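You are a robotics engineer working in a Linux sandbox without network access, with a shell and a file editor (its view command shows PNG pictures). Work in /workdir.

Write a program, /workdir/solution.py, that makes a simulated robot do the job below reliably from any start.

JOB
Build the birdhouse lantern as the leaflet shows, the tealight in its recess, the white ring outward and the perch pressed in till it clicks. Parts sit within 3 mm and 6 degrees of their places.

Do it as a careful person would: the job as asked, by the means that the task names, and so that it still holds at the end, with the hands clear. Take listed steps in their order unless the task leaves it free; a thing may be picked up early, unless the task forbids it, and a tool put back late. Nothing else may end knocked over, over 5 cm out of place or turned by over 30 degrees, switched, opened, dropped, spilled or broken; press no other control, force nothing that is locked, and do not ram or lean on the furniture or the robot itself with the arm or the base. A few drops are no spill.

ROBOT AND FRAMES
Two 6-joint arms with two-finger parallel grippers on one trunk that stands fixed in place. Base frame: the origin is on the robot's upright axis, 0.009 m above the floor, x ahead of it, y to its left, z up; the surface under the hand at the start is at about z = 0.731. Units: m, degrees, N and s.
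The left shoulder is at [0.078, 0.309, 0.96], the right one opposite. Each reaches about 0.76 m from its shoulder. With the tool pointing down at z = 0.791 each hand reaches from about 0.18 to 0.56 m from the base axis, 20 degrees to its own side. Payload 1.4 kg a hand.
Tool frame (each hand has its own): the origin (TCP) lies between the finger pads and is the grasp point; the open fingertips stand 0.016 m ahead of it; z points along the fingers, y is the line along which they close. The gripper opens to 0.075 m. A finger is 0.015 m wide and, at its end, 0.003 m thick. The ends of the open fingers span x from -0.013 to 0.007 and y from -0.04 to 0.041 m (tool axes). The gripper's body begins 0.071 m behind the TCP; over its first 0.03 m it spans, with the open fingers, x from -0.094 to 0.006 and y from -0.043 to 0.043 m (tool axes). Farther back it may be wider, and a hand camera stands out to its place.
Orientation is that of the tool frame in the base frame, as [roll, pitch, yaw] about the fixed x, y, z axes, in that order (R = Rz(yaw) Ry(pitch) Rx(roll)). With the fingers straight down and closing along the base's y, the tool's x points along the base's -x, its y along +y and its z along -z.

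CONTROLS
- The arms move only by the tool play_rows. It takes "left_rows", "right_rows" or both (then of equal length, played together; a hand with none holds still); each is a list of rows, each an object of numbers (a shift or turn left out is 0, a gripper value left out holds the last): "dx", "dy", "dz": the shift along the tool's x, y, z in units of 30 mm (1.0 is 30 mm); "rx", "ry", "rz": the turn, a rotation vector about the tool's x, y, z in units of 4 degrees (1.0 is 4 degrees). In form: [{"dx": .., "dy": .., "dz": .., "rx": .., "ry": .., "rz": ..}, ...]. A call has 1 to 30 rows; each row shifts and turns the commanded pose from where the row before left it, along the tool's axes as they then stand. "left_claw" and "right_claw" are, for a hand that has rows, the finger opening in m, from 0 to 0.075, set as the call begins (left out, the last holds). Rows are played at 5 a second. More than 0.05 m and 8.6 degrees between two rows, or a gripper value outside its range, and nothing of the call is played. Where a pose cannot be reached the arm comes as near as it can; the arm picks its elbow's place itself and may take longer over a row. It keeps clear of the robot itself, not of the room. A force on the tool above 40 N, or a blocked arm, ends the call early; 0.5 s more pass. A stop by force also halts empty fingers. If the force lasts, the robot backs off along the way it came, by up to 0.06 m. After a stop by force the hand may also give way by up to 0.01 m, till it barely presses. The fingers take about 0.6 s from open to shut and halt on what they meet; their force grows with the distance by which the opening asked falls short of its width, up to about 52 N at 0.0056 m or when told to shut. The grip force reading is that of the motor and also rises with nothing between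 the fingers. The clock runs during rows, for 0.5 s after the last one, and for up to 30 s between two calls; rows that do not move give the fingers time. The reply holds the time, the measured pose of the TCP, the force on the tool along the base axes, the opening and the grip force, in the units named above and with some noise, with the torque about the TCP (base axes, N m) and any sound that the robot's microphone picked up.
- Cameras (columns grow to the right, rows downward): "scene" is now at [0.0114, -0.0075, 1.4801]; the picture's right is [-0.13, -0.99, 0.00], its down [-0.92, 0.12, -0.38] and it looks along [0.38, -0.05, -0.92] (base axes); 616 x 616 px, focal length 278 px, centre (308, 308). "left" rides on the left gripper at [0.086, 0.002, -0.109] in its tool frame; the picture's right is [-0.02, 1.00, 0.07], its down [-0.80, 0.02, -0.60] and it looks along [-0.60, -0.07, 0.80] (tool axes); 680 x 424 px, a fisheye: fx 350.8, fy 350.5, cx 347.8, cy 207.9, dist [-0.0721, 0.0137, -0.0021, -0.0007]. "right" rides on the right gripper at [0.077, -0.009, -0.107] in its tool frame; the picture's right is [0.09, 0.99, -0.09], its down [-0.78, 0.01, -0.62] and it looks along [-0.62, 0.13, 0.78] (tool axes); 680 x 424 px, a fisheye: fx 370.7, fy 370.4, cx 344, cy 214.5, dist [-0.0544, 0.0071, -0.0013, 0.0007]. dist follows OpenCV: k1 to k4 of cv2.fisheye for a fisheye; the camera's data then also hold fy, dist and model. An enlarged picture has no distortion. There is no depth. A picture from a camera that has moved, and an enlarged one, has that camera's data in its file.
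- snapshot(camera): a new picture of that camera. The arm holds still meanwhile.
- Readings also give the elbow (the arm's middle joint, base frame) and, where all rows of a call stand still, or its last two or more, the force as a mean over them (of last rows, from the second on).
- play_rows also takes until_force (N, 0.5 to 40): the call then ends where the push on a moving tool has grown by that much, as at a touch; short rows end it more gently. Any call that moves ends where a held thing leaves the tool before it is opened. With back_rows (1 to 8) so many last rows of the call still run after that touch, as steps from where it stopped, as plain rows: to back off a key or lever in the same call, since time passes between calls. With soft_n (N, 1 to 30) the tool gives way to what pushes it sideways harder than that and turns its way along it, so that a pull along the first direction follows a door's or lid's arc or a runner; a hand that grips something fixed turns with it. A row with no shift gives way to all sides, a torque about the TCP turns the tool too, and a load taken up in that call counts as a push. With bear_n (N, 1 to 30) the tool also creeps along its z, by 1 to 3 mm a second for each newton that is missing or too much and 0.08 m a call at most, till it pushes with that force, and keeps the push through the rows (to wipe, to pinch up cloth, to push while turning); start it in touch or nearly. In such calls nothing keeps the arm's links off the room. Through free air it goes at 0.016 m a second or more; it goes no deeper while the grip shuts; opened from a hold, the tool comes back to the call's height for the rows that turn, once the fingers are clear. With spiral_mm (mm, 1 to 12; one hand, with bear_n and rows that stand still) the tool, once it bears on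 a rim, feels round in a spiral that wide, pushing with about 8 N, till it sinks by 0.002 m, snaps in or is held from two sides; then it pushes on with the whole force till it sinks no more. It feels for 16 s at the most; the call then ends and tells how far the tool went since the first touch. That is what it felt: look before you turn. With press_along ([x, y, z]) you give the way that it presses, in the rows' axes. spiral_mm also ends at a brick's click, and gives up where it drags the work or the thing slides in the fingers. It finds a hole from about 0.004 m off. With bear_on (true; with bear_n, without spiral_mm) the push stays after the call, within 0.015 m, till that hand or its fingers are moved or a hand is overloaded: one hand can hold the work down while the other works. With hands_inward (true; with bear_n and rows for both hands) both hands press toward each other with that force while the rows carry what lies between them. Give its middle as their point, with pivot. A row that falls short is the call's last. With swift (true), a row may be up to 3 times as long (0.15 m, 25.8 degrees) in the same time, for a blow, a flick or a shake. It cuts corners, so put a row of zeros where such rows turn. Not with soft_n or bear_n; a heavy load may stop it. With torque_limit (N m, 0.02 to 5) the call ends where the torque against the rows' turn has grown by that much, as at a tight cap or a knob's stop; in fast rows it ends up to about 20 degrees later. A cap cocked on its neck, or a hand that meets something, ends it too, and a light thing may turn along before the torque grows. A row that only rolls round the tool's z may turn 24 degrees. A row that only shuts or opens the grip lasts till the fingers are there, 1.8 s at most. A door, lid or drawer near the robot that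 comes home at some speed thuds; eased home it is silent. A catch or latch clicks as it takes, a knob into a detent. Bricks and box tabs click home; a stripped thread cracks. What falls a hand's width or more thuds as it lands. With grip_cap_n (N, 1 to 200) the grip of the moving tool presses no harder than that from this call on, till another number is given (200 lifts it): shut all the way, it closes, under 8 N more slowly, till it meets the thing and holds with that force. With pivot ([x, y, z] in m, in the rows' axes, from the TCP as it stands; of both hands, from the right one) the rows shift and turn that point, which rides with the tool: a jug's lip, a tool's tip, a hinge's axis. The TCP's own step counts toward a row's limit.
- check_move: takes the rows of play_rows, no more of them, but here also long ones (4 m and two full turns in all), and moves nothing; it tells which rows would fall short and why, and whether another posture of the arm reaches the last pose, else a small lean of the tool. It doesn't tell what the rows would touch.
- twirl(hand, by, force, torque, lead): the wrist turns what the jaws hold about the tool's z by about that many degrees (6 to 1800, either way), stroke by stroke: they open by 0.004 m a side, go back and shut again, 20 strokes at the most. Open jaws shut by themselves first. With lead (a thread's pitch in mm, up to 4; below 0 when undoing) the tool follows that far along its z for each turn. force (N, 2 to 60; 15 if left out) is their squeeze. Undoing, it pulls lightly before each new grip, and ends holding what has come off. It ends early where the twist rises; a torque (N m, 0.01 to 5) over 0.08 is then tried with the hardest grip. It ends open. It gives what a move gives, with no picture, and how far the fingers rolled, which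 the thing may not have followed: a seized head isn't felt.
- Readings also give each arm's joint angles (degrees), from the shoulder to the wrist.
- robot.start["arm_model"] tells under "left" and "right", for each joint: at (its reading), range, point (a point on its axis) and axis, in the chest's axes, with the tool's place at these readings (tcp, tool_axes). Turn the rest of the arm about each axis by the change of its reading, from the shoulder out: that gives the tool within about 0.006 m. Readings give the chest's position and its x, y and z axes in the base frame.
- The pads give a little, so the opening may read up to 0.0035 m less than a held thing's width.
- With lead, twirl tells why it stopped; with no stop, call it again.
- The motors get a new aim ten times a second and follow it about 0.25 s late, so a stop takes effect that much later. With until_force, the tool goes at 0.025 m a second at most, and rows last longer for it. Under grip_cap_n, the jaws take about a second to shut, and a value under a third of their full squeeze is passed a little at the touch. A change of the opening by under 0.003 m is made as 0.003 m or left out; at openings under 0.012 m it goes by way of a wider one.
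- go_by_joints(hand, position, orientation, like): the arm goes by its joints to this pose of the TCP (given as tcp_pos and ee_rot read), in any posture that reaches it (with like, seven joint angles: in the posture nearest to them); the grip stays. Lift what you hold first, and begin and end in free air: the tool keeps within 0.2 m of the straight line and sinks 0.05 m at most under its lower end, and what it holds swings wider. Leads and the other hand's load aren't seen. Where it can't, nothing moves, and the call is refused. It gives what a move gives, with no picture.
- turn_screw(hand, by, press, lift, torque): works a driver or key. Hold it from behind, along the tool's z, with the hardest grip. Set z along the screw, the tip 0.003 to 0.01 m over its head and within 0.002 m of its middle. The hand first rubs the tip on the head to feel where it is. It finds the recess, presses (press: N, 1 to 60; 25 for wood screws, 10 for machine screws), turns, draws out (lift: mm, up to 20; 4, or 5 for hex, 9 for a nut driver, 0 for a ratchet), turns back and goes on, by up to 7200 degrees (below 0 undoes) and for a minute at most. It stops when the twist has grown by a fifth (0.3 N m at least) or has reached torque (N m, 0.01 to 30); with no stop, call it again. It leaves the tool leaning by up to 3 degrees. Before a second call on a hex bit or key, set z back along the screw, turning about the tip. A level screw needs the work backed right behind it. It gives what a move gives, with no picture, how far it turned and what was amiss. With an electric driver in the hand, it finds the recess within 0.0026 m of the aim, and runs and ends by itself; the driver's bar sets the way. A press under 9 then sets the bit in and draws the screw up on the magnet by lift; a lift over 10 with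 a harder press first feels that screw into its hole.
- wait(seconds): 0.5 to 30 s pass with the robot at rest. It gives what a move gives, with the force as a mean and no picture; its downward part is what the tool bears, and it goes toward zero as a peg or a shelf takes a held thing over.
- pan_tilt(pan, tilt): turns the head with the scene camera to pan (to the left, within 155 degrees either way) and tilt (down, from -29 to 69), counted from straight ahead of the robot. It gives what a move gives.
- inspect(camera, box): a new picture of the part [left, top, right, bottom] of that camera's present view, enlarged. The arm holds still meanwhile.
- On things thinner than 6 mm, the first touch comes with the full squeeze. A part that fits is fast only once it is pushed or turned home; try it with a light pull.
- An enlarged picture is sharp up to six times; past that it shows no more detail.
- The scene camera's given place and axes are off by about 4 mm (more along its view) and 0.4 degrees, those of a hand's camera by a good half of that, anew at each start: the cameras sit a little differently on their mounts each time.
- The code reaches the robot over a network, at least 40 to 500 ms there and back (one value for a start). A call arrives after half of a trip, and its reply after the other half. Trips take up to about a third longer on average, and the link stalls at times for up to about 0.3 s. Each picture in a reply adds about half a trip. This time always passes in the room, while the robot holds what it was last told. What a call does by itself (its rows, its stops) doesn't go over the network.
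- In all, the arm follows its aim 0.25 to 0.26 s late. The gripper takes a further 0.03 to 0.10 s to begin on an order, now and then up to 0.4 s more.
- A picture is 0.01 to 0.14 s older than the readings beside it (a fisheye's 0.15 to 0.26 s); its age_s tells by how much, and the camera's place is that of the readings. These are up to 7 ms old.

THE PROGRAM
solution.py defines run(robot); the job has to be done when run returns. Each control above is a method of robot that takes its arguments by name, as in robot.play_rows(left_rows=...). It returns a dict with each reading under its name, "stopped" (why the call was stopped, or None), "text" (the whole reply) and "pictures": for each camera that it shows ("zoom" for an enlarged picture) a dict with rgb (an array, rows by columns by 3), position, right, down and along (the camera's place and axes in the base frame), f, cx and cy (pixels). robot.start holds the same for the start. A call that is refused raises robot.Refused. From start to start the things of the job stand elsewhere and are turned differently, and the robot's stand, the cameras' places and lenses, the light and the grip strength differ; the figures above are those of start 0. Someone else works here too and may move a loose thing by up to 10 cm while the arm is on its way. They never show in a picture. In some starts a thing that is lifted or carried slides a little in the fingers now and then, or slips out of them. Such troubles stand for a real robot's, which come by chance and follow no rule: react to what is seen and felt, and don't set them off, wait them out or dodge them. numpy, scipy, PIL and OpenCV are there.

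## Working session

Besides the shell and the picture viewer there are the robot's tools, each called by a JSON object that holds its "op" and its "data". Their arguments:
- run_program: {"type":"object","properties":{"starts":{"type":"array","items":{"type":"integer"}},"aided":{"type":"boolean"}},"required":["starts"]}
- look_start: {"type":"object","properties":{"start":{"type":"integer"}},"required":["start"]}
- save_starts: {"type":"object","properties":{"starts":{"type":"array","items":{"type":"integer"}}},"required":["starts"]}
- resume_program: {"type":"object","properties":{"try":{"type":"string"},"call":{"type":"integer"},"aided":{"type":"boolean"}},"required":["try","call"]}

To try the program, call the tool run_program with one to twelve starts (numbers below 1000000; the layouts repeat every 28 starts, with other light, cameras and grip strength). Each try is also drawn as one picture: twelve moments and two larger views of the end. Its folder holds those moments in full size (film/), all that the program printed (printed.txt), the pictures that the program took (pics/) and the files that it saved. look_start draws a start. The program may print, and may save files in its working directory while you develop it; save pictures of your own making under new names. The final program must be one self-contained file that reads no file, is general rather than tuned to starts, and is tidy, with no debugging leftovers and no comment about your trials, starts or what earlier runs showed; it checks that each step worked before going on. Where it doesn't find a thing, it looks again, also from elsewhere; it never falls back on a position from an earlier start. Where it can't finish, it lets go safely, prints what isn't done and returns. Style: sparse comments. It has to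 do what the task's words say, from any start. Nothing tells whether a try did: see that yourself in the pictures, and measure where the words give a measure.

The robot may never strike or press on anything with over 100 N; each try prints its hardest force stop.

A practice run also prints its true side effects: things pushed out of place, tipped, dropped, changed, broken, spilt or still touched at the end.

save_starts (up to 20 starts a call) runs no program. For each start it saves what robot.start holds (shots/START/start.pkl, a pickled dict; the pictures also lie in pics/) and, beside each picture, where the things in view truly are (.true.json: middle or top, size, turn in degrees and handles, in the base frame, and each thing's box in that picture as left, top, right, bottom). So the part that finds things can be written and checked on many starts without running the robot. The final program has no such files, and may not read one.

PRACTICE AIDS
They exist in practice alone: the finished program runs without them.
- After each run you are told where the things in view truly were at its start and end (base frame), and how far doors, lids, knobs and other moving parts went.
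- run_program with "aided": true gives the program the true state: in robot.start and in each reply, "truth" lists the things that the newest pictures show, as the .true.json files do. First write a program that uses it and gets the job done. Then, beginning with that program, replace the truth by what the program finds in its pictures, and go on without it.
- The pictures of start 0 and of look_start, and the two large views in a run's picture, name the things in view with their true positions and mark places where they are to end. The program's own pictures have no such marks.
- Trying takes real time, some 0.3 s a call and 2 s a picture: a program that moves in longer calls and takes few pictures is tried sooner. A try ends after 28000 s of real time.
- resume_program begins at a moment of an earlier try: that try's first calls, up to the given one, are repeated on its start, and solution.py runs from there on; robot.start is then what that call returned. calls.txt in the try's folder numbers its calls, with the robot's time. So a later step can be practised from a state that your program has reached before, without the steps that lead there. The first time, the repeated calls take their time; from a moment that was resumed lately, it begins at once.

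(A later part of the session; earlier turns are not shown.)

```bash
cd /workdir && wc -l src/*.py && cat src/e_robot.py
```

```text
   272 src/a_core.py
   166 src/b_shape.py
    80 src/c_kit.py
   207 src/d_fit.py
   214 src/e_robot.py
   378 src/f_find.py
   239 src/g_site.py
   602 src/h_plan.py
   638 src/i_job.py
  2796 total


# ---------------------------------------------------------------- the robot

WIDE_OPEN, FINGERTIP = 0.075, 0.016
HAND_MASS_AT = np.array([-0.03, 0, -0.11])
# sections through a finger: z, how far it reaches along x, its thickness, and a margin (mm)
FINGER_RIBS = [(16, -5, 3, 0.5), (8, -14, 4, 0.5), (0, -22, 6, 1), (-10, -33, 8, 2), (-20, -44, 13, 2.5), (-30, -57, 18, 3),
               (-42, -86, 24, 3), (-58, -92, 26, 3)]
FINGER_BALLS = [(x, side * y, z, margin) for z, end, back, margin in FINGER_RIBS
                for x in np.linspace(end, 6, 2 + (6 - end) // 24) for side in (1, -1) for y in (0.5, back)]
FINGER_BALLS += [(x, side * y, z, margin) for a, b in zip(FINGER_RIBS, FINGER_RIBS[1:])
                 for z, end, back, margin in np.linspace(a, b, 2 + int(norm(np.subtract(a, b)[:2]) / (4 + 2 * a[3])))[1:-1]
                 for x, y in ((end, 0.5), (6, back)) for side in (1, -1)]
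HAND_BALLS = np.array(FINGER_BALLS + [(x, y, -73, 15) for x in (-82, -56, -32, -6) for y in (-32, 0, 32)]
                      + [(-44, 0, z, 31) for z in (-100, -125, -150, -170)] + [(-78, 0, -96, 21), (90, -3, -120, 27)]
                      + [(x, 0, -120, 9) for x in (-5, 12, 29, 46, 63)]) / 1000
FINGERTIPS = HAND_BALLS[:8, :3]


def hand_balls(opening):
    """Middles and radii of balls that cover a hand, in its tool frame."""
    sides = np.sign(HAND_BALLS[:, 1]) * (np.arange(len(HAND_BALLS)) < len(FINGER_BALLS))
    return HAND_BALLS[:, :3] + np.multiply.outer(opening, np.outer(sides, Y / 2)), HAND_BALLS[:, 3]


def hand_parts(opening, tool=None):
    return [Part(kind, pose(Y * side * opening / 2), 1.0, tool) for kind, side in (("finger", 1), ("thumb", -1), ("palm", 0))]


def limb_balls(hand, T):
    """Middles and radii of balls that cover an arm from its shoulder to its wrist."""
    q = joints_of(hand, T)[0]
    shoulder, elbow, wrist, knuckle = np.moveaxis(arm_points(hand, q), -2, 0)
    across = np.stack([-np.sin(q[..., 0]), np.cos(q[..., 0]), 0 * q[..., 0]], -1)
    motor = np.cross(across, unit(wrist - knuckle))
    crook = elbow + 0.06 * np.cross(unit(wrist - elbow), across)
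    middles = [a + (b - a) * t for a, b in ((shoulder, elbow), (crook, wrist)) for t in np.linspace(0, 1, 7)]
    middles += [knuckle + 0.06 * motor, (wrist + knuckle) / 2 + 0.05 * motor]
    return np.stack(middles, -2), np.array([0.048] * 9 + [0.04] * 5 + [0.04, 0.034])


def own_room(hand, T):
    """The free space between an upper arm and its hand's camera or fingers."""
    limbs, outermost = limb_balls(hand, T)[0][..., :7, None, :], apply(T, np.array([(0.09, 0, -0.12), (0, 0, 0)]))
    return norm(limbs - outermost[..., None, :, :]).min((-1, -2)) - 0.064


class Errors:
    """A running estimate of how far the tools truly are from their readings.

    Shared by the arms: shift, yaw and scale of the scene camera's world. For each arm: joint offsets, play and
    sag under gravity, and a remainder that holds only near the posture of the last look.
    """

    SHARED = [0.007, 0.007, 0.006, 0.5 * DEG, 0.011]
    OWN = np.r_[np.array([0.5, 0.5, 0.5, 1.3, 1.3, 1.3, 0.35, 0.35, 0.35, 1, 1, 3, 3]) * DEG, np.ones(9)]

    def __init__(self, eye):
        self.eye, self.anchors = eye, {hand: np.zeros(6) for hand in HANDS}
        self.covariance = np.diag(np.r_[self.SHARED, self.OWN, self.OWN] ** 2)
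        self.state = np.zeros(len(self.covariance))
        self.columns = dict(zip(HANDS, np.split(np.arange(5, len(self.state)), 2)))
        for columns in self.columns.values():
            self.state[columns[6:9]] = 0.9 * DEG

    def kinship(self, hand, read):
        return np.exp(-(norm(joints_of(hand, read)[0] - self.anchors[hand]) / 0.7) ** 2)

    def rates(self, hand, read):
        points, axes = joint_axes(hand, read)
        out = read[:3, 3] - self.eye
        joints = joint_moves(hand, read).T
        levers = (np.cross(apply(read, HAND_MASS_AT) - points, -Z) * axes).sum(1)
        loaded = np.tanh(levers[3:] / (0.02, 0.02, 0.008))
        remainder = np.c_[joints * np.r_[0.15, 0.1, 0.1, 0.8 - 0.6 * loaded ** 2] * DEG, np.eye(6, 3) * 5e-4]
        J = np.zeros((6, len(self.state)))
        J[:3, :3], J[:, 3], J[:3, 4] = np.eye(3), np.r_[np.cross(Z, out), Z], out
        J[:, self.columns[hand]] = np.c_[joints, joints[:, 3:] * loaded, (joints * levers)[:, 1:5],
                                         remainder * self.kinship(hand, read)]
        return J

    def offset(self, hand, read):
        return self.rates(hand, read) @ self.state

    def expect(self, arms):
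        """Moves on to a look from the arms' present postures and gives the joint doubt of their poses."""
        for arm in arms:
            kin, local = self.kinship(arm.hand, arm.read), self.columns[arm.hand][13:]
            self.state[local] *= kin
            self.covariance[local] *= kin
            self.covariance[:, local] *= kin
            self.covariance[local, local] += 1 - 0.7 * kin ** 2
            self.anchors[arm.hand] = joints_of(arm.hand, arm.read)[0]
        J = np.vstack([self.rates(arm.hand, arm.read) for arm in arms])
        return J @ self.covariance @ J.T

    def learn(self, arms, before, after):
        """Takes in the poses that a look gave the arms, and how it narrowed their doubt."""
        J = np.vstack([self.rates(arm.hand, arm.read) for arm in arms])
        gain = self.covariance @ J.T @ np.linalg.inv(before)
        self.state += gain @ (np.concatenate([gap(arm.read, arm.T) for arm in arms]) - J @ self.state)
        narrowed = self.covariance - gain @ (before - after) @ gain.T
        self.covariance = (narrowed + narrowed.T) / 2

    def take_scale(self):
        """The factor by which the scene camera's world has to grow; it then counts as done."""
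        factor, self.state[4] = 1 / (1 + self.state[4]), 0
        return factor


class Arm(Body):
    """One arm. Its pose is the true one of its tool, as far as that is known."""

    def __init__(self, hand, robot, errors):
        super().__init__(np.eye(4))
        self.hand, self.robot, self.errors = hand, robot, errors
        self.load, self.other, self.squeezing = None, None, False
        self.note(robot.start)
        self.aim, self.mount = self.read, Body(np.eye(4), self)
        self.lens = self.mounted(robot.start["pictures"][hand])

    def note(self, reply):
        angles = reply[self.hand + "_ee_rot"]
        self.read = pose(reply[self.hand + "_tcp_pos"], Rotation.from_euler("xyz", angles, degrees=True).as_matrix())
        self.opening, self.force = reply[self.hand + "_grip_width"], np.array(reply[self.hand + "_wrist_force"])
        self.reckon()

    def reckon(self):
        self.seat = nudged(self.read, self.errors.offset(self.hand, self.read))

    def at(self, T):
        double = copy.copy(self)
        double.seat = T
        return double

    def setting(self, T):
        """The reading at which the tool truly is at T."""
        read = T
        for _ in range(3):
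            read = nudged(T, -self.errors.offset(self.hand, read))
        return read

    def mounted(self, picture):
        view = View.of(picture)
        view.seat, view.parent = inverse(self.read) @ view.seat, self.mount
        return view

    def backlash(self):
        """How far a touch may move the tool within the play of its wrist, as a covariance."""
        moves = joint_moves(self.hand, self.read)[3:] * DEG
        return moves.T @ moves

    def hides(self, points, eye):
        middles, radii = limb_balls(self.hand, self.T)
        rays = unit(points - eye)
        along = np.clip(rays @ (middles - eye).T, 0.03, norm(points - eye)[:, None])
        hidden = (norm(eye + along[..., None] * rays[:, None] - middles) < radii).any(1)
        for part in hand_parts(self.opening, self):
            hidden[~hidden] = part.hides(points[~hidden], eye + 0.02 * rays[~hidden])
        return hidden

    def distance(self, points):
        middles, radii = limb_balls(self.hand, self.T)
        limbs = (norm(points[..., None, :] - middles) - radii).min(-1)
        return np.min([limbs] + [part.distance(points) for part in hand_parts(self.opening, self)], 0)

    def rows(self, aims):
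        poses = np.array([self.aim, *aims])
        steps = inverse(poses[:-1]) @ poses[1:]
        return [dict(zip(("dx", "dy", "dz", "rx", "ry", "rz"), map(float, row)))
                for row in np.c_[steps[:, :3, 3] / 0.03, turn_vector(steps[:, :3, :3]) / (4 * DEG)]]

    def play(self, *paths, **options):
        """Sends the commanded pose along a path, and that of the other arm along a second. Gives the last reply."""
        arms = (self, self.other)
        for first in range(0, len(paths[0]), 30):
            legs = {arm: path[first:first + 30] for arm, path in zip(arms, paths)}
            reply = self.robot.play_rows(**{arm.hand + "_rows": arm.rows(leg) for arm, leg in legs.items()}, **options)
            cut = reply["stopped"] or "out of reach" in reply["text"]
            for arm in arms:
                arm.note(reply)
                if arm in legs:
                    arm.aim = arm.read if cut else legs[arm][-1]
            for arm in arms:
                if arm.load and (arm.opening < 0.001 or arm is self and "left the tool" in str(reply["stopped"])):
                    kind = arm.load.kind
                    arm.load.lose(fall=1.0)
                    raise Trouble(f"the {kind} slipped out of the fingers")
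            if cut:
                break
        return reply

    def move(self, T, stride=0.02, **options):
        """Takes the tool straight to T."""
        step = gap(self.read, self.setting(T))
        count = int(max(norm(step[:3]) / stride, norm(step[3:]) / (5 * DEG))) + 1
        return self.play(nudged(self.aim, np.r_[1:count + 1, count][:, None] / count * step), **options)

    def steer(self, T, points=((0, 0, 0),), within=0.0008, tries=3):
        """Moves to T and works against the joints' friction till these points of the tool are in place."""
        for _ in range(tries):
            if self.move(T)["stopped"]:
                raise Trouble(f"the {self.hand} hand met something")
            if norm((apply(self.T, points) - apply(T, points)) * (1, 1, 0.5)).max() < within:
                break

    def ease(self, *ways):
        """Rocks the tool a little along each of these directions."""
        self.play([shifted(self.aim, way * reach) for way in ways for reach in (0.002, -0.002, 0.0012, -0.0006, 0)])

    def grip(self, opening, force=200):
        self.squeezing = opening == 0
        return self.play([self.aim] * 2, **{self.hand + "_claw": float(np.clip(opening, 0, WIDE_OPEN))}, grip_cap_n=force)
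```

```bash
cd /workdir && cat src/g_site.py
```

```text
# ---------------------------------------------------------------- keeping track of the bench

SEEN, GONE, SLOT_PLAY = 0.42, 0.3, 5.5 * DEG


def leeway(part, factor=1.0):
    """How far a part may have strayed since it was last seen, as a covariance."""
    if part.held:
        return part.doubt([3, 0.4, 3, 0.9, 3.6, 0.9] if factor > 1 else [0.05] * 6, part.parent.T)
    if part.parent is None:
        swing = 0.08 / norm(part.shape.high - part.shape.low)
        return spread_of(part, np.array([1.5, 1.5, 2, *[0.6 + swing] * 3] if part.askew else [1, 1, 0, 0, 0, swing]) * factor)
    sigmas = {"post": (0.3, 0.3, 0.05, 0.25, 0.25, 2), "tealight": (0.5, 0.5, 0.1, 0.1, 0.1, 0),
              "bird": (0.3, 0.3, 0.2, 1, 1, 2), "perch": (0.3, 0.2, 0.2, 2, 1, 1), "roof": (0.6, 1, 0.4, 0.3, 0.5, 0.7)}
    return part.doubt(np.array(sigmas.get(part.kind, (0.8, 0.3, 0.1, 0.7, 0.1, 0.4))) * factor)


class Site:
    """The robot and what it knows of the bench."""

    def __init__(self, robot):
        self.robot, self.head = robot, View.of(robot.start["pictures"]["scene"])
        self.errors = Errors(self.head.origin)
        self.arms = tuple(Arm(hand, robot, self.errors) for hand in HANDS)
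        self.arms[0].other, self.arms[1].other = self.arms[::-1]
        self.level, self.scale = 0.74, 1.0
        self.parts, self.plate, self.leaflets, self.clutter = [], Part("plate", np.eye(4)), [], []
        self.first_survey, self.first_places = None, {}

    @property
    def things(self):
        return [*self.parts, *self.leaflets, self.plate]

    @property
    def standing(self):
        return [thing for thing in self.things if not thing.held]

    def all_of(self, kind):
        return [part for part in self.parts if part.kind == kind]

    def riders(self, body):
        return [part for part in self.parts if body in part.chain]

    @contextlib.contextmanager
    def without(self, roots):
        """Leaves these things out of account for a while."""
        parts, self.parts = self.parts, [part for part in self.parts if part.chain[-1] not in roots]
        try:
            yield
        finally:
            self.parts = parts

    def on_bench(self, points, margin=0.03):
        """Whether the points lie over the stretch of the bench that the kit was spread on."""
        corners = np.concatenate([part.corners for part in self.first_places.values()])
        return Delaunay((corners[:, None, :2] + ring(margin, sides=4)).reshape(-1, 2)).find_simplex(points[..., :2]) >= 0

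    def rescale(self, factor):
        eye = self.head.origin
        for part in (*self.parts, *self.leaflets, *self.first_places.values()):
            if part.held:
                part.put(shifted(part.T, (part.origin - part.parent.lens.origin) * (factor - 1)))
                part.scale *= factor
            else:
                part.rescale(factor, eye)
        self.level, self.scale = eye[2] + (self.level - eye[2]) * factor, self.scale * factor

    def enlarge(self, arm, box):
        """An enlarged picture from the arm's camera, or with no arm from the scene camera."""
        picture = self.robot.inspect(camera=arm.hand if arm else "scene", box=[int(v) for v in box])["pictures"]["zoom"]
        return arm.mounted(picture) if arm else View.of(picture)

    def picture(self, arm, points, focus=()):
        """An enlarged picture of the points, as far as they are near those of the focus."""
        lens = arm.lens if arm else self.head
        uv = np.clip(lens.project(points), 0, lens.size)
        if len(focus):
            inner = lens.project(focus)
            uv = np.clip(uv, inner.min(0) - 90, inner.max(0) + 90)
        half = np.clip(np.ptp(uv, axis=0).max() / 2 + (36 if arm else 7), lens.size[0] / 12, lens.size[1] / 2)
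        middle = np.clip((uv.min(0) + uv.max(0)) / 2, half, lens.size - half)
        return self.enlarge(arm, np.r_[middle - half, middle + half])

    def calibrate(self, arm):
        """Finds how the hand's camera truly sits, from its view of the fingers."""
        tracks = []
        for opening in (0.02, WIDE_OPEN):
            arm.grip(opening)
            view = self.picture(arm, apply(arm.T, grid([0], (-0.05, 0.05), (-0.01, 0.02))))
            view = View(np.uint8(np.sqrt(view.rgb * 255.0)), view.seat, view.f, view.centre, None, view.parent)
            tracks += [Track(view, part) for part in hand_parts(opening, arm)[:2]]
        fit(tracks, {arm.mount: arm.mount.doubt([2, 2, 3, 0.25, 0.25, 0.25], arm.lens.T)}, (2, 2, 1.5, 1, 0.6, 0.3, 0.2))

    def tracks(self, view, parts):
        blockers = [*self.things, *self.arms]
        return [t for part in parts if len((t := Track(view, part, blockers)).edges)]

    def look(self, parts, arms, scene=True, unsure=(), touching=False):
        """Fits the parts and the arms' poses to new pictures. Gives each part's likeness, if it is in sight.

        The parts in unsure are searched for some millimetres around; the others show where the cameras are.
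        The poses of arms that are touching something hold only till they are next reckoned.
        """
        views = []
        for arm in [None] * scene + list(arms):
            tracks = self.tracks(arm.lens if arm else self.head, parts)
            if sum(t.extent for t in tracks) > (0.02 if arm else 0.07):
                points = [t.part.place(t.edges[:, 0]) for t in tracks]
                focus = [p for t, own in zip(tracks, points) if t.part in unsure for p in own]
                views.append(self.picture(arm, np.concatenate(points), focus))
        return self.study(views, parts, unsure, touching)

    def reckon(self):
        for arm in self.arms:
            arm.reckon()

    def study(self, views, parts, unsure, touching=False):
        for part in parts:
            if part.home is not None:
                part.seat = nudged(part.home, gap(part.home, part.seat) / 2)
        before = self.errors.expect(self.arms)
        play = block_diag(*(arm.backlash() * (touching and arm.squeezing) for arm in self.arms))
        doubts = {self.arms: before + play} | {part: leeway(part, 3 if part in unsure else 1) for part in parts}
        focus = pose(np.mean([part.middle for part in parts], 0))
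        doubts |= {view: view.doubt([0.2, 0.2, 2, 0.3, 0.3, 0], focus) for view in views if not view.parent}
        homes = {body: body.seat for body in (*self.arms, *parts, *views)}
        if unsure and parts[0].held and views[1:]:
            self.seek(parts[0], [view for view in views if parts[0].parent in view.chain], doubts[parts[0]])
        views = [view for view in views if self.register(view, parts, unsure, doubts, homes)]
        for part in unsure:
            self.seek(part, views, doubts[part])
        tracks = [t for view in views for t in self.tracks(view, parts)]
        after = fit(tracks, doubts, (1.2, 0.7, 0.4, 0.3), homes | {part: part.seat for part in unsure})[:12, :12]
        likenesses = {part: max(likeness([t]) for t in own) for part in parts
                      if (own := [t for t in tracks if t.part is part and t.extent > 0.02])}
        missed = [part for part in unsure if likenesses.get(part, 1) < SEEN]
        for part in missed:
            part.seat = homes[part]
        if not touching:
            if not missed or max(likenesses.values()) > SURE:
                self.errors.learn(self.arms, before, after)
                self.rescale(self.errors.take_scale())
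            self.reckon()
        for part in parts:
            if part.kind in FACINGS and part.home is None and FACINGS[part.kind](part, views, [*self.things, *self.arms]):
                raise Surprise(f"the {part.kind} faces another way")
        return likenesses

    def register(self, view, parts, unsure, doubts, homes):
        """Lines a picture up with the parts that stand still in it. Tells whether it can be used."""
        arm = view.chain[-1] if view.parent else None
        outside = [t.part for t in self.tracks(view, parts) if arm not in t.part.chain and (arm or not t.part.held)]
        anchors = [p for p in outside if p not in unsure] or [p for p in outside if p is parts[0] and not p.askew]
        if not anchors:
            return True
        body = arm or anchors[0].chain[-1]
        doubt = body.doubt([2, 2, 0, 0, 0, 1], pose(anchors[0].middle))
        if arm:
            k = 6 * self.arms.index(arm)
            doubt = doubt + doubts[self.arms][k:k + 6, k:k + 6]
        for factor in (1, 4):
            search(view, anchors, body, doubt * factor, [*self.things, *self.arms])
            tracks = self.tracks(view, anchors)
            fit(tracks, {body: doubt * factor}, (2, 1.2, 0.7), homes)
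            if likeness(tracks) > SEEN:
                return True
            body.seat = homes[body]
        return anchors[0] in unsure

    def seek(self, part, views, doubt):
        """Searches each picture for the part and keeps the pose that suits them all best."""
        starts, trials = [(1, 0, part.seat), (12, 0.1, part.seat)], []
        if part.held:
            starts.append((2, 0.03, part.lodged))
            starts += [(12, 0.18, pose(Z * 0.008, turn(Y * swivel * DEG)) @ shifted(part.seat, -Z * 0.008))
                       for swivel in (40, -40, 80, -80)]
        elif part.parent and part.parent.kind == "wall rack":
            starts += [(2, 0.03, part.seat @ pose(R=turn(X * (side * SLOT_PLAY - part.T[2, 1])))) for side in (1, 0, -1)]
        for (factor, handicap, home), view in [(starts[0], None), *itertools.product(starts, views)]:
            if factor > 1 and best_first(trials)[0][0] > 0.66:
                break
            part.seat = home
            if view:
                search(view, [part], part, doubt * factor, [*self.things, *self.arms], 100 if factor == 1 else 70)
            tracks = [t for v in views for t in self.tracks(v, [part])]
            fit(tracks, {part: doubt * factor}, (1.5, 0.9, 0.5), {part: home})
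            trials.append((likeness(tracks) - handicap, part.seat))
            if all(track.support > 0.87 for track in tracks):
                break
        part.seat = best_first(trials)[0][1]

    def survey(self):
        """New pictures of the whole bench."""
        wide = self.head = View.of(self.robot.snapshot(camera="scene")["pictures"]["scene"])
        farthest = np.tan(np.arccos(-wide.T[2, 2]) - 53.5 * DEG)
        corners = wide.centre + grid((-0.645, -0.225, 0.195), (farthest, farthest + 0.42)) * wide.f
        tiles = [self.enlarge(None, np.r_[corner, corner + 0.45 * wide.f]) for corner in corners]
        return Survey([wide, *tiles], self.level, [*self.leaflets, self.plate, *self.arms])

    def find_kit(self):
        """Finds the parts, with the head turned to either side if need be."""
        pan, tilt = self.robot.start["head pan, tilt"]
        for aside in (14, -14, None):
            survey = self.first_survey = self.survey()
            try:
                self.parts, self.leaflets = survey.kit()
                break
            except Trouble:
                if aside is None:
                    raise
                self.robot.pan_tilt(pan=pan + aside, tilt=tilt)
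        self.clutter, self.scale = [Clutter(survey)], self.parts[0].scale
        self.first_places = {part: part.at(part.T) for part in self.parts if not part.parent and not part.lost}

    def recheck(self):
        """Surveys the bench anew. What has gone from its place counts as lost."""
        survey, seated = self.survey(), []
        for root in [part for part in self.parts if not part.parent and not part.lost]:
            riders = [part for part in self.riders(root) if part is not root]
            if survey.follow(root, riders):
                seated += [part for part in riders if part.kind not in ("tealight", "perch")]
            elif root.kind in RESTS and survey.openness(root) > 0.5:
                root.lose()
                continue
            survey.blockers += [root, *riders]
        for part in seated:
            probe = copy.copy(part)
            if survey.openness(probe) > 0.7 and survey.match(probe, [3, 1, 1, 3, 1, 3]) < GONE:
                survey.blockers.remove(part)
                part.lose()
        return survey

    def glance(self, arm):
        """Surveys of what the arm's camera sees to either side."""
        blockers, (width, height) = [*(thing for thing in self.things if not thing.lost), *self.arms], arm.lens.size
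        views = [self.enlarge(arm, (left, 0, left + 0.9 * height, 0.9 * height)) for left in (0, width - 0.9 * height)]
        return [Survey([view], self.level, blockers) for view in views]
```

```bash
cd /workdir && sed -n 1,330p src/i_job.py
```

```text
# ---------------------------------------------------------------- the job

ORDER = ("tealight", "post", "low wall", "entrance wall", "gable wall", "perch", "roof", "bird")
TIPS = {"post": [(0, 0, -11)], "low wall": [(-34, 0, 0), (34, 0, 0)], "gable wall": [(-42, 0, 0), (42, 0, 0)],
        "entrance wall": [(-42, 0, 0), (42, 0, 0)], "roof": [(0, -42, 53), (0, 42, 53)], "perch": [(7, 0, 0)]}
PECKS = np.array([(0, 0)] * 4 + [(0, 1), (0, -1), (1, 0), (-1, 0), (0, 0), (0, 0), (0, 2), (0, -2)]) * 0.0006
MOST_SETBACKS, MOST_REPEATS, MOST_DRAGS, MOST_PUSH = 30, 6, 10, 31


def squeeze_for(part):
    return 6 if part.kind == "tealight" else 200


def tips_of(part):
    """The points of a part that go into its place first."""
    return np.array(TIPS.get(part.kind, [(0, 0, 0)])) * part.scale / 1000


def draggable(part):
    return not (part.parent or part.askew or part.kind in ("post", "bird") and lean_of(part.T) < 45 * DEG)


def sits_in(part):
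    miss = gap(part.home, part.seat)
    return norm(miss[:3]) < 0.0026 and norm(miss[3:] * (1, 1, part.kind != "tealight")) < 6 * DEG


class Job:
    def __init__(self, robot):
        self.site = Site(robot)
        self.planner, self.mishaps = Planner(self.site), (Trouble, robot.Refused, ValueError)
        self.order, self.floor, self.front, self.hold = list(ORDER), None, 0, None
        self.drags, self.hunts = collections.Counter(), collections.Counter()

    # ---- where things belong

    def seats(self, kind):
        """The places for parts of that kind, each as the group of its equally good seats."""
        front, (wall,), (roof,) = self.front, self.site.all_of("entrance wall"), self.site.all_of("roof")
        parent = {"perch": wall, "bird": roof}.get(kind, self.floor)
        spots = {
            "tealight": [[(0, 0, 10.5, yaw) for yaw in range(0, 360, 45)]],
            "post": [[(x, y, 16, 180 + 90 * k)] for k, (x, y) in enumerate(SOCKETS)],
            "low wall": [[(x, 0, 16, yaw) for yaw in (90, -90)] for x in (50, -50)],
            "entrance wall": [[(0, 42 * front, 16, 90 + 90 * front)]],
            "gable wall": [[(0, -42 * front, 16, yaw) for yaw in (0, 180)]],
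            "perch": [[(0, -2, 40, 90)]],
            "roof": [[(0, 0, 87.3, yaw) for yaw in (0, 180)]],
            "bird": [[(0, 0, 63.8, 0 if wall.T[:3, 0] @ roof.T[:3, 0] > 0 else 180)]],
        }[kind]
        rolls = pose(R=turn(np.arange(0, 360, 60 if kind == "perch" else 360)[:, None] * DEG * X))
        return [[Part(kind, spot(*place, parent.scale) @ roll, parent.scale, parent) for place in group for roll in rolls]
                for group in spots]

    def house(self):
        return self.site.riders(self.floor)

    def loose(self, kind):
        return [part for part in self.site.all_of(kind) if self.floor not in part.chain]

    def free_seats(self, kind):
        return [group for group in self.seats(kind)
                if all(norm(part.origin - group[0].origin) > 0.01 for part in self.house() if part.kind == kind)]

    def next_plan(self, kind):
        loose, free = self.loose(kind), self.free_seats(kind)
        table = self.planner.plans([p for p in loose if p.held] or [p for p in loose if not p.lost] or loose, free)
        matchings = [[row[k] for row, k in zip(table, order)] for order in itertools.permutations(range(len(free)), len(table))]
        return min(min(matchings, key=lambda plans: sum(min(p.cost, 15) for p in plans)), key=lambda p: p.cost)

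    def rehearse(self, front, limit=np.inf):
        """The cost of the last steps with the entrance on that side of the floor, as far as it is under the limit."""
        self.front, total = front, 0
        before = [(part, part.parent, part.seat) for part in self.site.parts]
        for kind in self.order[3:]:
            if total < limit:
                plan = self.next_plan(kind)
                total += min(plan.cost, STUCK_COST, plan.placing + (8 if draggable(plan.part) else np.inf))
            (part,), seat = self.site.all_of(kind), self.seats(kind)[0][0]
            part.parent, part.seat = seat.parent, seat.seat
        for part, parent, seat in before:
            part.parent, part.seat = parent, seat
        self.front = 0
        return total

    # ---- moving and taking

    def travel(self, arm, T):
        if norm(gap(arm.T, T)) > 0.002:
            if arm.play(self.planner.route(arm, T))["stopped"] or not alike(arm.T, T, 0.03):
                self.planner.snags[arm] += 1
                raise Trouble(f"the {arm.hand} arm met something on its way")
            self.planner.snags[arm] = 0
            arm.aim = nudged(arm.aim, 0.3 * gap(arm.aim, arm.read))

    def make_way(self, arm, focus, stations):
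        """Sends the other hand to where it can watch the focus while this one goes through the stations."""
        self.travel(arm.other, self.planner.lookout(arm.other, focus, np.array([arm.T, *stations])))

    def park(self):
        for arm in sorted(self.site.arms, key=lambda arm: -arm.origin[2]):
            swing, lift = (35, -5) if arm.load else (82, -20)
            self.travel(arm, tool_at(arm.hand, np.array([swing * SIDE[arm.hand], lift, -2 - lift, -20, 0, 0]) * DEG))

    def close_in(self, arm, part):
        """Looks at a part that the arm is about to touch. Any wall in a rack may have come to lean the other way."""
        if part.held:
            seen = self.site.look([part], self.site.arms, False, [part])
        else:
            group = self.site.riders(part.chain[-1])
            seen = self.site.look(group, [arm], True, [p for p in group if p is part or p.kind in WALLS and p.home is None])
            if part.parent and seen.get(part.chain[-1], 1) < LIKELY:
                raise Trouble(f"the {part.chain[-1].kind} is not where it was")
        if seen.get(part, 0) < SEEN:
            self.miss(part, f"the {part.kind} is not where it was")

    def miss(self, part, reason):
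        if part.held:
            self.hunts[part] += 1
        elif part.kind in RESTS:
            part.lose()
        raise Trouble(reason)

    def clasp(self, arm, part, grasps, k, skew):
        """Brings the open fingers round the part and shuts them."""
        def goal(short=0.0):
            T = self.planner.floored(grasps.skewed(part, k, *skew)[0])
            return T @ pose(-Z * short) if held else backed(T, short)

        held, yaw, opening, self.hold = part.held, skew[0], grasps.skewed(part, k, *skew)[1], grasps.T[k]
        if opening < arm.opening:
            arm.grip(opening)
        self.travel(arm, goal(STANDOFF))
        arm.grip(opening)
        planned = goal()
        self.close_in(arm, part)
        in_reach = alike(arm.T, goal(STANDOFF), 0.025) and min(joint_room(arm.hand, goal(d)) for d in (0, 0.025)) > DEG
        clashing = held and self.planner.gaps(arm, goal()[None], opening, [arm.other])[0].min() < 0.001
        if clashing or not in_reach or skew[1] and not alike(planned, goal(), 0.006):
            raise Surprise(f"the {part.kind} has shifted")
        arm.move(goal(0.025))
        self.site.look([part], self.site.arms if held else [arm], False)
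        arm.steer(goal())
        if abs(yaw) > 6 * DEG:
            arm.grip(0, 7)
        arm.grip(0, squeeze_for(part))
        narrowest = 0.003 if part.kind == "bird" else max(grasps.widths[k] - 0.0045, 0.001)
        if not narrowest < arm.opening < grasps.widths[k] + 0.004 + 0.03 * abs(yaw):
            self.miss(part, f"the fingers missed the {part.kind}")
        if part.kind in WALLS and not held:
            part.chain[-1].put(skewed(part.chain[-1].T, apply(part.T, grasps.contacts[k]), yaw))

    def take(self, arm, part, grasps, k, skew=(0, 0)):
        self.clasp(arm, part, grasps, k, skew)
        part.lodge(arm, inverse(self.planner.floored(part.T @ self.hold)) @ part.T)
        self.hunts[part] = 0

    def lift(self, arm, part):
        """Raises the part clear of where it stood, also if it hangs lower in the hand than planned."""
        height = part.corners[:, 2].min() + LIFT
        arm.move(shifted(arm.T, Z * LIFT), 0.007)
        for seat, *_ in self.seats(part.kind):
            self.draw_back(arm, seat)
        try:
            self.check_hold(arm)
        finally:
            if (short := height - part.corners[:, 2].min()) > 0.005:
                arm.move(shifted(arm.T, Z * min(short, LIFT)), 0.007)

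    def fetch(self, plan):
        """Picks the part up and passes it on as planned. Gives the arm that then holds it."""
        arm, part, grasps = plan.arm, plan.part, plan.grasps
        self.hold = grasps.T[plan.holds[0]]
        if part.parent is not arm:
            places = [part] if plan.meetings else [part, plan.seat]
            self.make_way(arm, entry_of(plan.seat), [place.T @ self.hold for place in places])
            self.take(arm, part, grasps, plan.holds[0], plan.skew)
            self.lift(arm, part)
        for k, meeting in zip(plan.holds[1:], plan.meetings):
            self.make_way(arm, meeting[:3, 3], [meeting])
            self.travel(arm, meeting)
            self.take(arm.other, part, grasps, k)
            arm.grip(arm.opening + SPARE)
            arm.move(arm.T @ pose(-Z * STANDOFF))
            arm = arm.other
            self.check_hold(arm)
        return arm

    def check_hold(self, arm, setting=()):
        """Finds how the part sits in the hand: by its own camera, or by all of them in a setting of other parts."""
        part = arm.load
        seen = self.site.look([*setting, part], self.site.arms if setting else [arm], bool(setting), [part])
        if seen.get(part, 1) < SEEN or not alike(inverse(part.seat), self.hold, 0.01):
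            raise Surprise(f"the {part.kind} does not sit in the hand as planned")

    # ---- rearranging

    def shove(self, plan):
        """Slides a thing over the bench, gripping a part that stands in it."""
        arm, part, root = plan.arm, plan.part, plan.part.chain[-1]
        grip = inverse(root.T) @ part.T @ plan.grasps.T[plan.holds[0]]
        self.make_way(arm, root.middle, slide_way(root.T, plan.seat.T) @ grip)
        self.clasp(arm, part, plan.grasps, plan.holds[0], plan.skew)
        start = arm.T
        for T in slide_way(root.T, plan.seat.T)[1:] @ inverse(root.T) @ start:
            arm.move(T, 0.003)
        root.put(slide_way(root.T, arm.T @ inverse(start) @ root.T)[-1])
        arm.play([nudged(arm.aim, 0.7 * gap(arm.aim, arm.read))])
        arm.grip(arm.opening + SPARE)
        arm.move(backed(arm.T, STANDOFF))
        self.review()

    def rearrange(self, root, burden, bearable, movable=frozenset()):
        """Shoves a thing to where the coming steps are easier, or first a movable one out of its way. Tells whether it did."""
        if self.drags[root] >= MOST_DRAGS or any(arm.load for arm in self.site.arms) or burden(np.inf) < bearable:
            return False
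        if not (plan := self.planner.shove(root, burden, movable)):
            return False
        way = slide_way(root.T, plan.seat.T)
        if blockers := self.planner.in_way(root, way):
            thing, points = blockers.pop(), apply(way, root.shape.points * root.scale)
            moved = (self.shelve(thing) if thing.kind == "roof"
                     else self.rearrange(thing, lambda _: STUCK_COST * (thing.distance(points).min() < 0.018), 1))
            return moved or self.rearrange(root, burden, bearable, movable - {thing})
        self.drags[root] += 1
        self.planner.goals.append(plan.seat.T)
        self.shove(plan)
        return True

    def shelve(self, roof):
        """Lays the roof on the post rack, if that is empty and in reach. Tells whether it did."""
        (rack,) = self.site.all_of("post rack")
        seats = [Part("roof", spot(x, y, 16, yaw, rack.scale), rack.scale, rack)
                 for x, y, yaw in grid((0, -15, 15), (0, -15, 15), (0, 180))]
        with self.site.without({rack}):
            seats = list(itertools.compress(seats, self.planner.roomy(roof, np.array([seat.T for seat in seats]))))
        if self.loose("post") or not seats or not np.isfinite((plan := self.planner.plans([roof], [seats])[0][0]).cost):
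            return False
        self.carry_out(plan)
        return True

    def set_down(self, arm, place):
        part = arm.load
        self.make_way(arm, place.origin, [place.T @ self.hold])
        self.travel(arm, shifted(place.T, Z * HOVER) @ inverse(part.seat))
        self.check_hold(arm, [self.floor])
        self.release(arm, place)
        self.close_in(arm, part)

    def release(self, arm, place):
        arm.steer(shifted(place.T, Z * 0.006) @ inverse(arm.load.seat))
        arm.move(shifted(place.T, -Z * 0.002) @ inverse(arm.load.seat), 0.002)
        arm.load.lodge(place.parent, place.seat)
        arm.grip(arm.opening + SPARE)
        arm.move(backed(arm.T, STANDOFF))

    def lay_aside(self, arm):
        """Lays the arm's load on the bench however it hangs in the fingers."""
        part, place = arm.load, self.planner.free_place(arm)
        above = shifted(place.T, Z * HOVER) @ inverse(part.seat)
        self.make_way(arm, place.origin, [above])
        self.travel(arm, shifted(above, Z * 0.02))
        if arm.move(shifted(above, Z * (0.006 - HOVER)), 0.004, until_force=12)["stopped"]:
            place = part.at(shifted(part.T, Z * 0.002))
        self.release(arm, place)
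        part.lose()

    def drag(self, arm, part, T, shift, force):
        """Slides a part over the bench with the shut fingers, which press down with that force."""
        start = part.middle
        self.make_way(arm, part.middle, [T, swept(arm.hand, T, shift)])
        arm.grip(0)
        self.travel(arm, shifted(T, Z * HOVER))
        for height in (0.008, 0.002):
            self.close_in(arm, part)
            arm.steer(shifted(T, part.middle - start + Z * height))
        lead = lead_for(arm.hand, arm.read, -force * Z) - np.r_[Z, 0 * Z] * 0.003
        arm.play(nudged(arm.aim, np.linspace(0.2, 1, 5)[:, None] * lead))
        arm.play(swept(arm.hand, arm.aim, np.linspace(0, 1, 30)[:, None] * shift))
        arm.play(nudged(arm.aim, np.linspace(0.2, 1, 5)[:, None] * gap(arm.aim, shifted(arm.read, Z * HOVER))))
        part.lodge(None, shifted(part.seat, shift))
        self.review()

    def bring_nearer(self, plan):
        """Slides the part to where it is easier to take. Tells whether there was such a place."""
        part, planner = plan.part, self.planner
        if not draggable(part) or plan.cost <= plan.placing + DRAG_COST + 1 or self.drags[part] >= MOST_DRAGS:
            return False
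        home, grasps, rather_on_top = part.seat, Grasps(part), part.kind == "tealight" or self.drags[part] % 2 == 1

        def after(shift, cost):
            part.seat = shifted(home, shift)
            result, part.seat = cost(), home
            return result + 10 * norm(shift)

        def picking():
            return min(planner.picks(arm, part, grasps)[0].min() for arm in self.site.arms)

        best, choice = plan.cost - 1, None
        for shift in sorted(planner.shifts(part), key=lambda shift: after(shift, picking))[:8]:
            cost = DRAG_COST + after(shift, lambda: self.next_plan(part.kind).cost)
            if cost > best + 1:
                break
            for share, more in ((1, 0), (0.5, DRAG_COST)):
                if cost + more < best:
                    extra, arm, T, force = planner.drag(part, share * shift, rather_on_top)
                    if cost + more + extra / 2 < best:
                        best, choice = cost + more + extra / 2, (arm, part, T, share * shift, force)
        if choice:
            self.drags[part] += 1
            self.drag(*choice)
        return bool(choice)

    def put_back(self, rack):
        """Slides an empty rack toward its first place. Tells whether it did."""
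        away = rack.origin - self.site.first_places[rack].origin
        shifts = [shift for shift in self.planner.shifts(rack) if norm(away + shift) < norm(away) - 0.015]
        for shift in sorted(shifts, key=lambda shift: norm(away + shift) + 0.7 * norm(shift))[:8]:
            cost, arm, T, force = self.planner.drag(rack, shift, self.drags[rack] < MOST_DRAGS)
            if np.isfinite(cost):
                self.drags[rack] += 1
                self.drag(arm, rack, T, shift, force)
                return True
        return False

    # ---- putting in

    def aim_for(self, seat):
```

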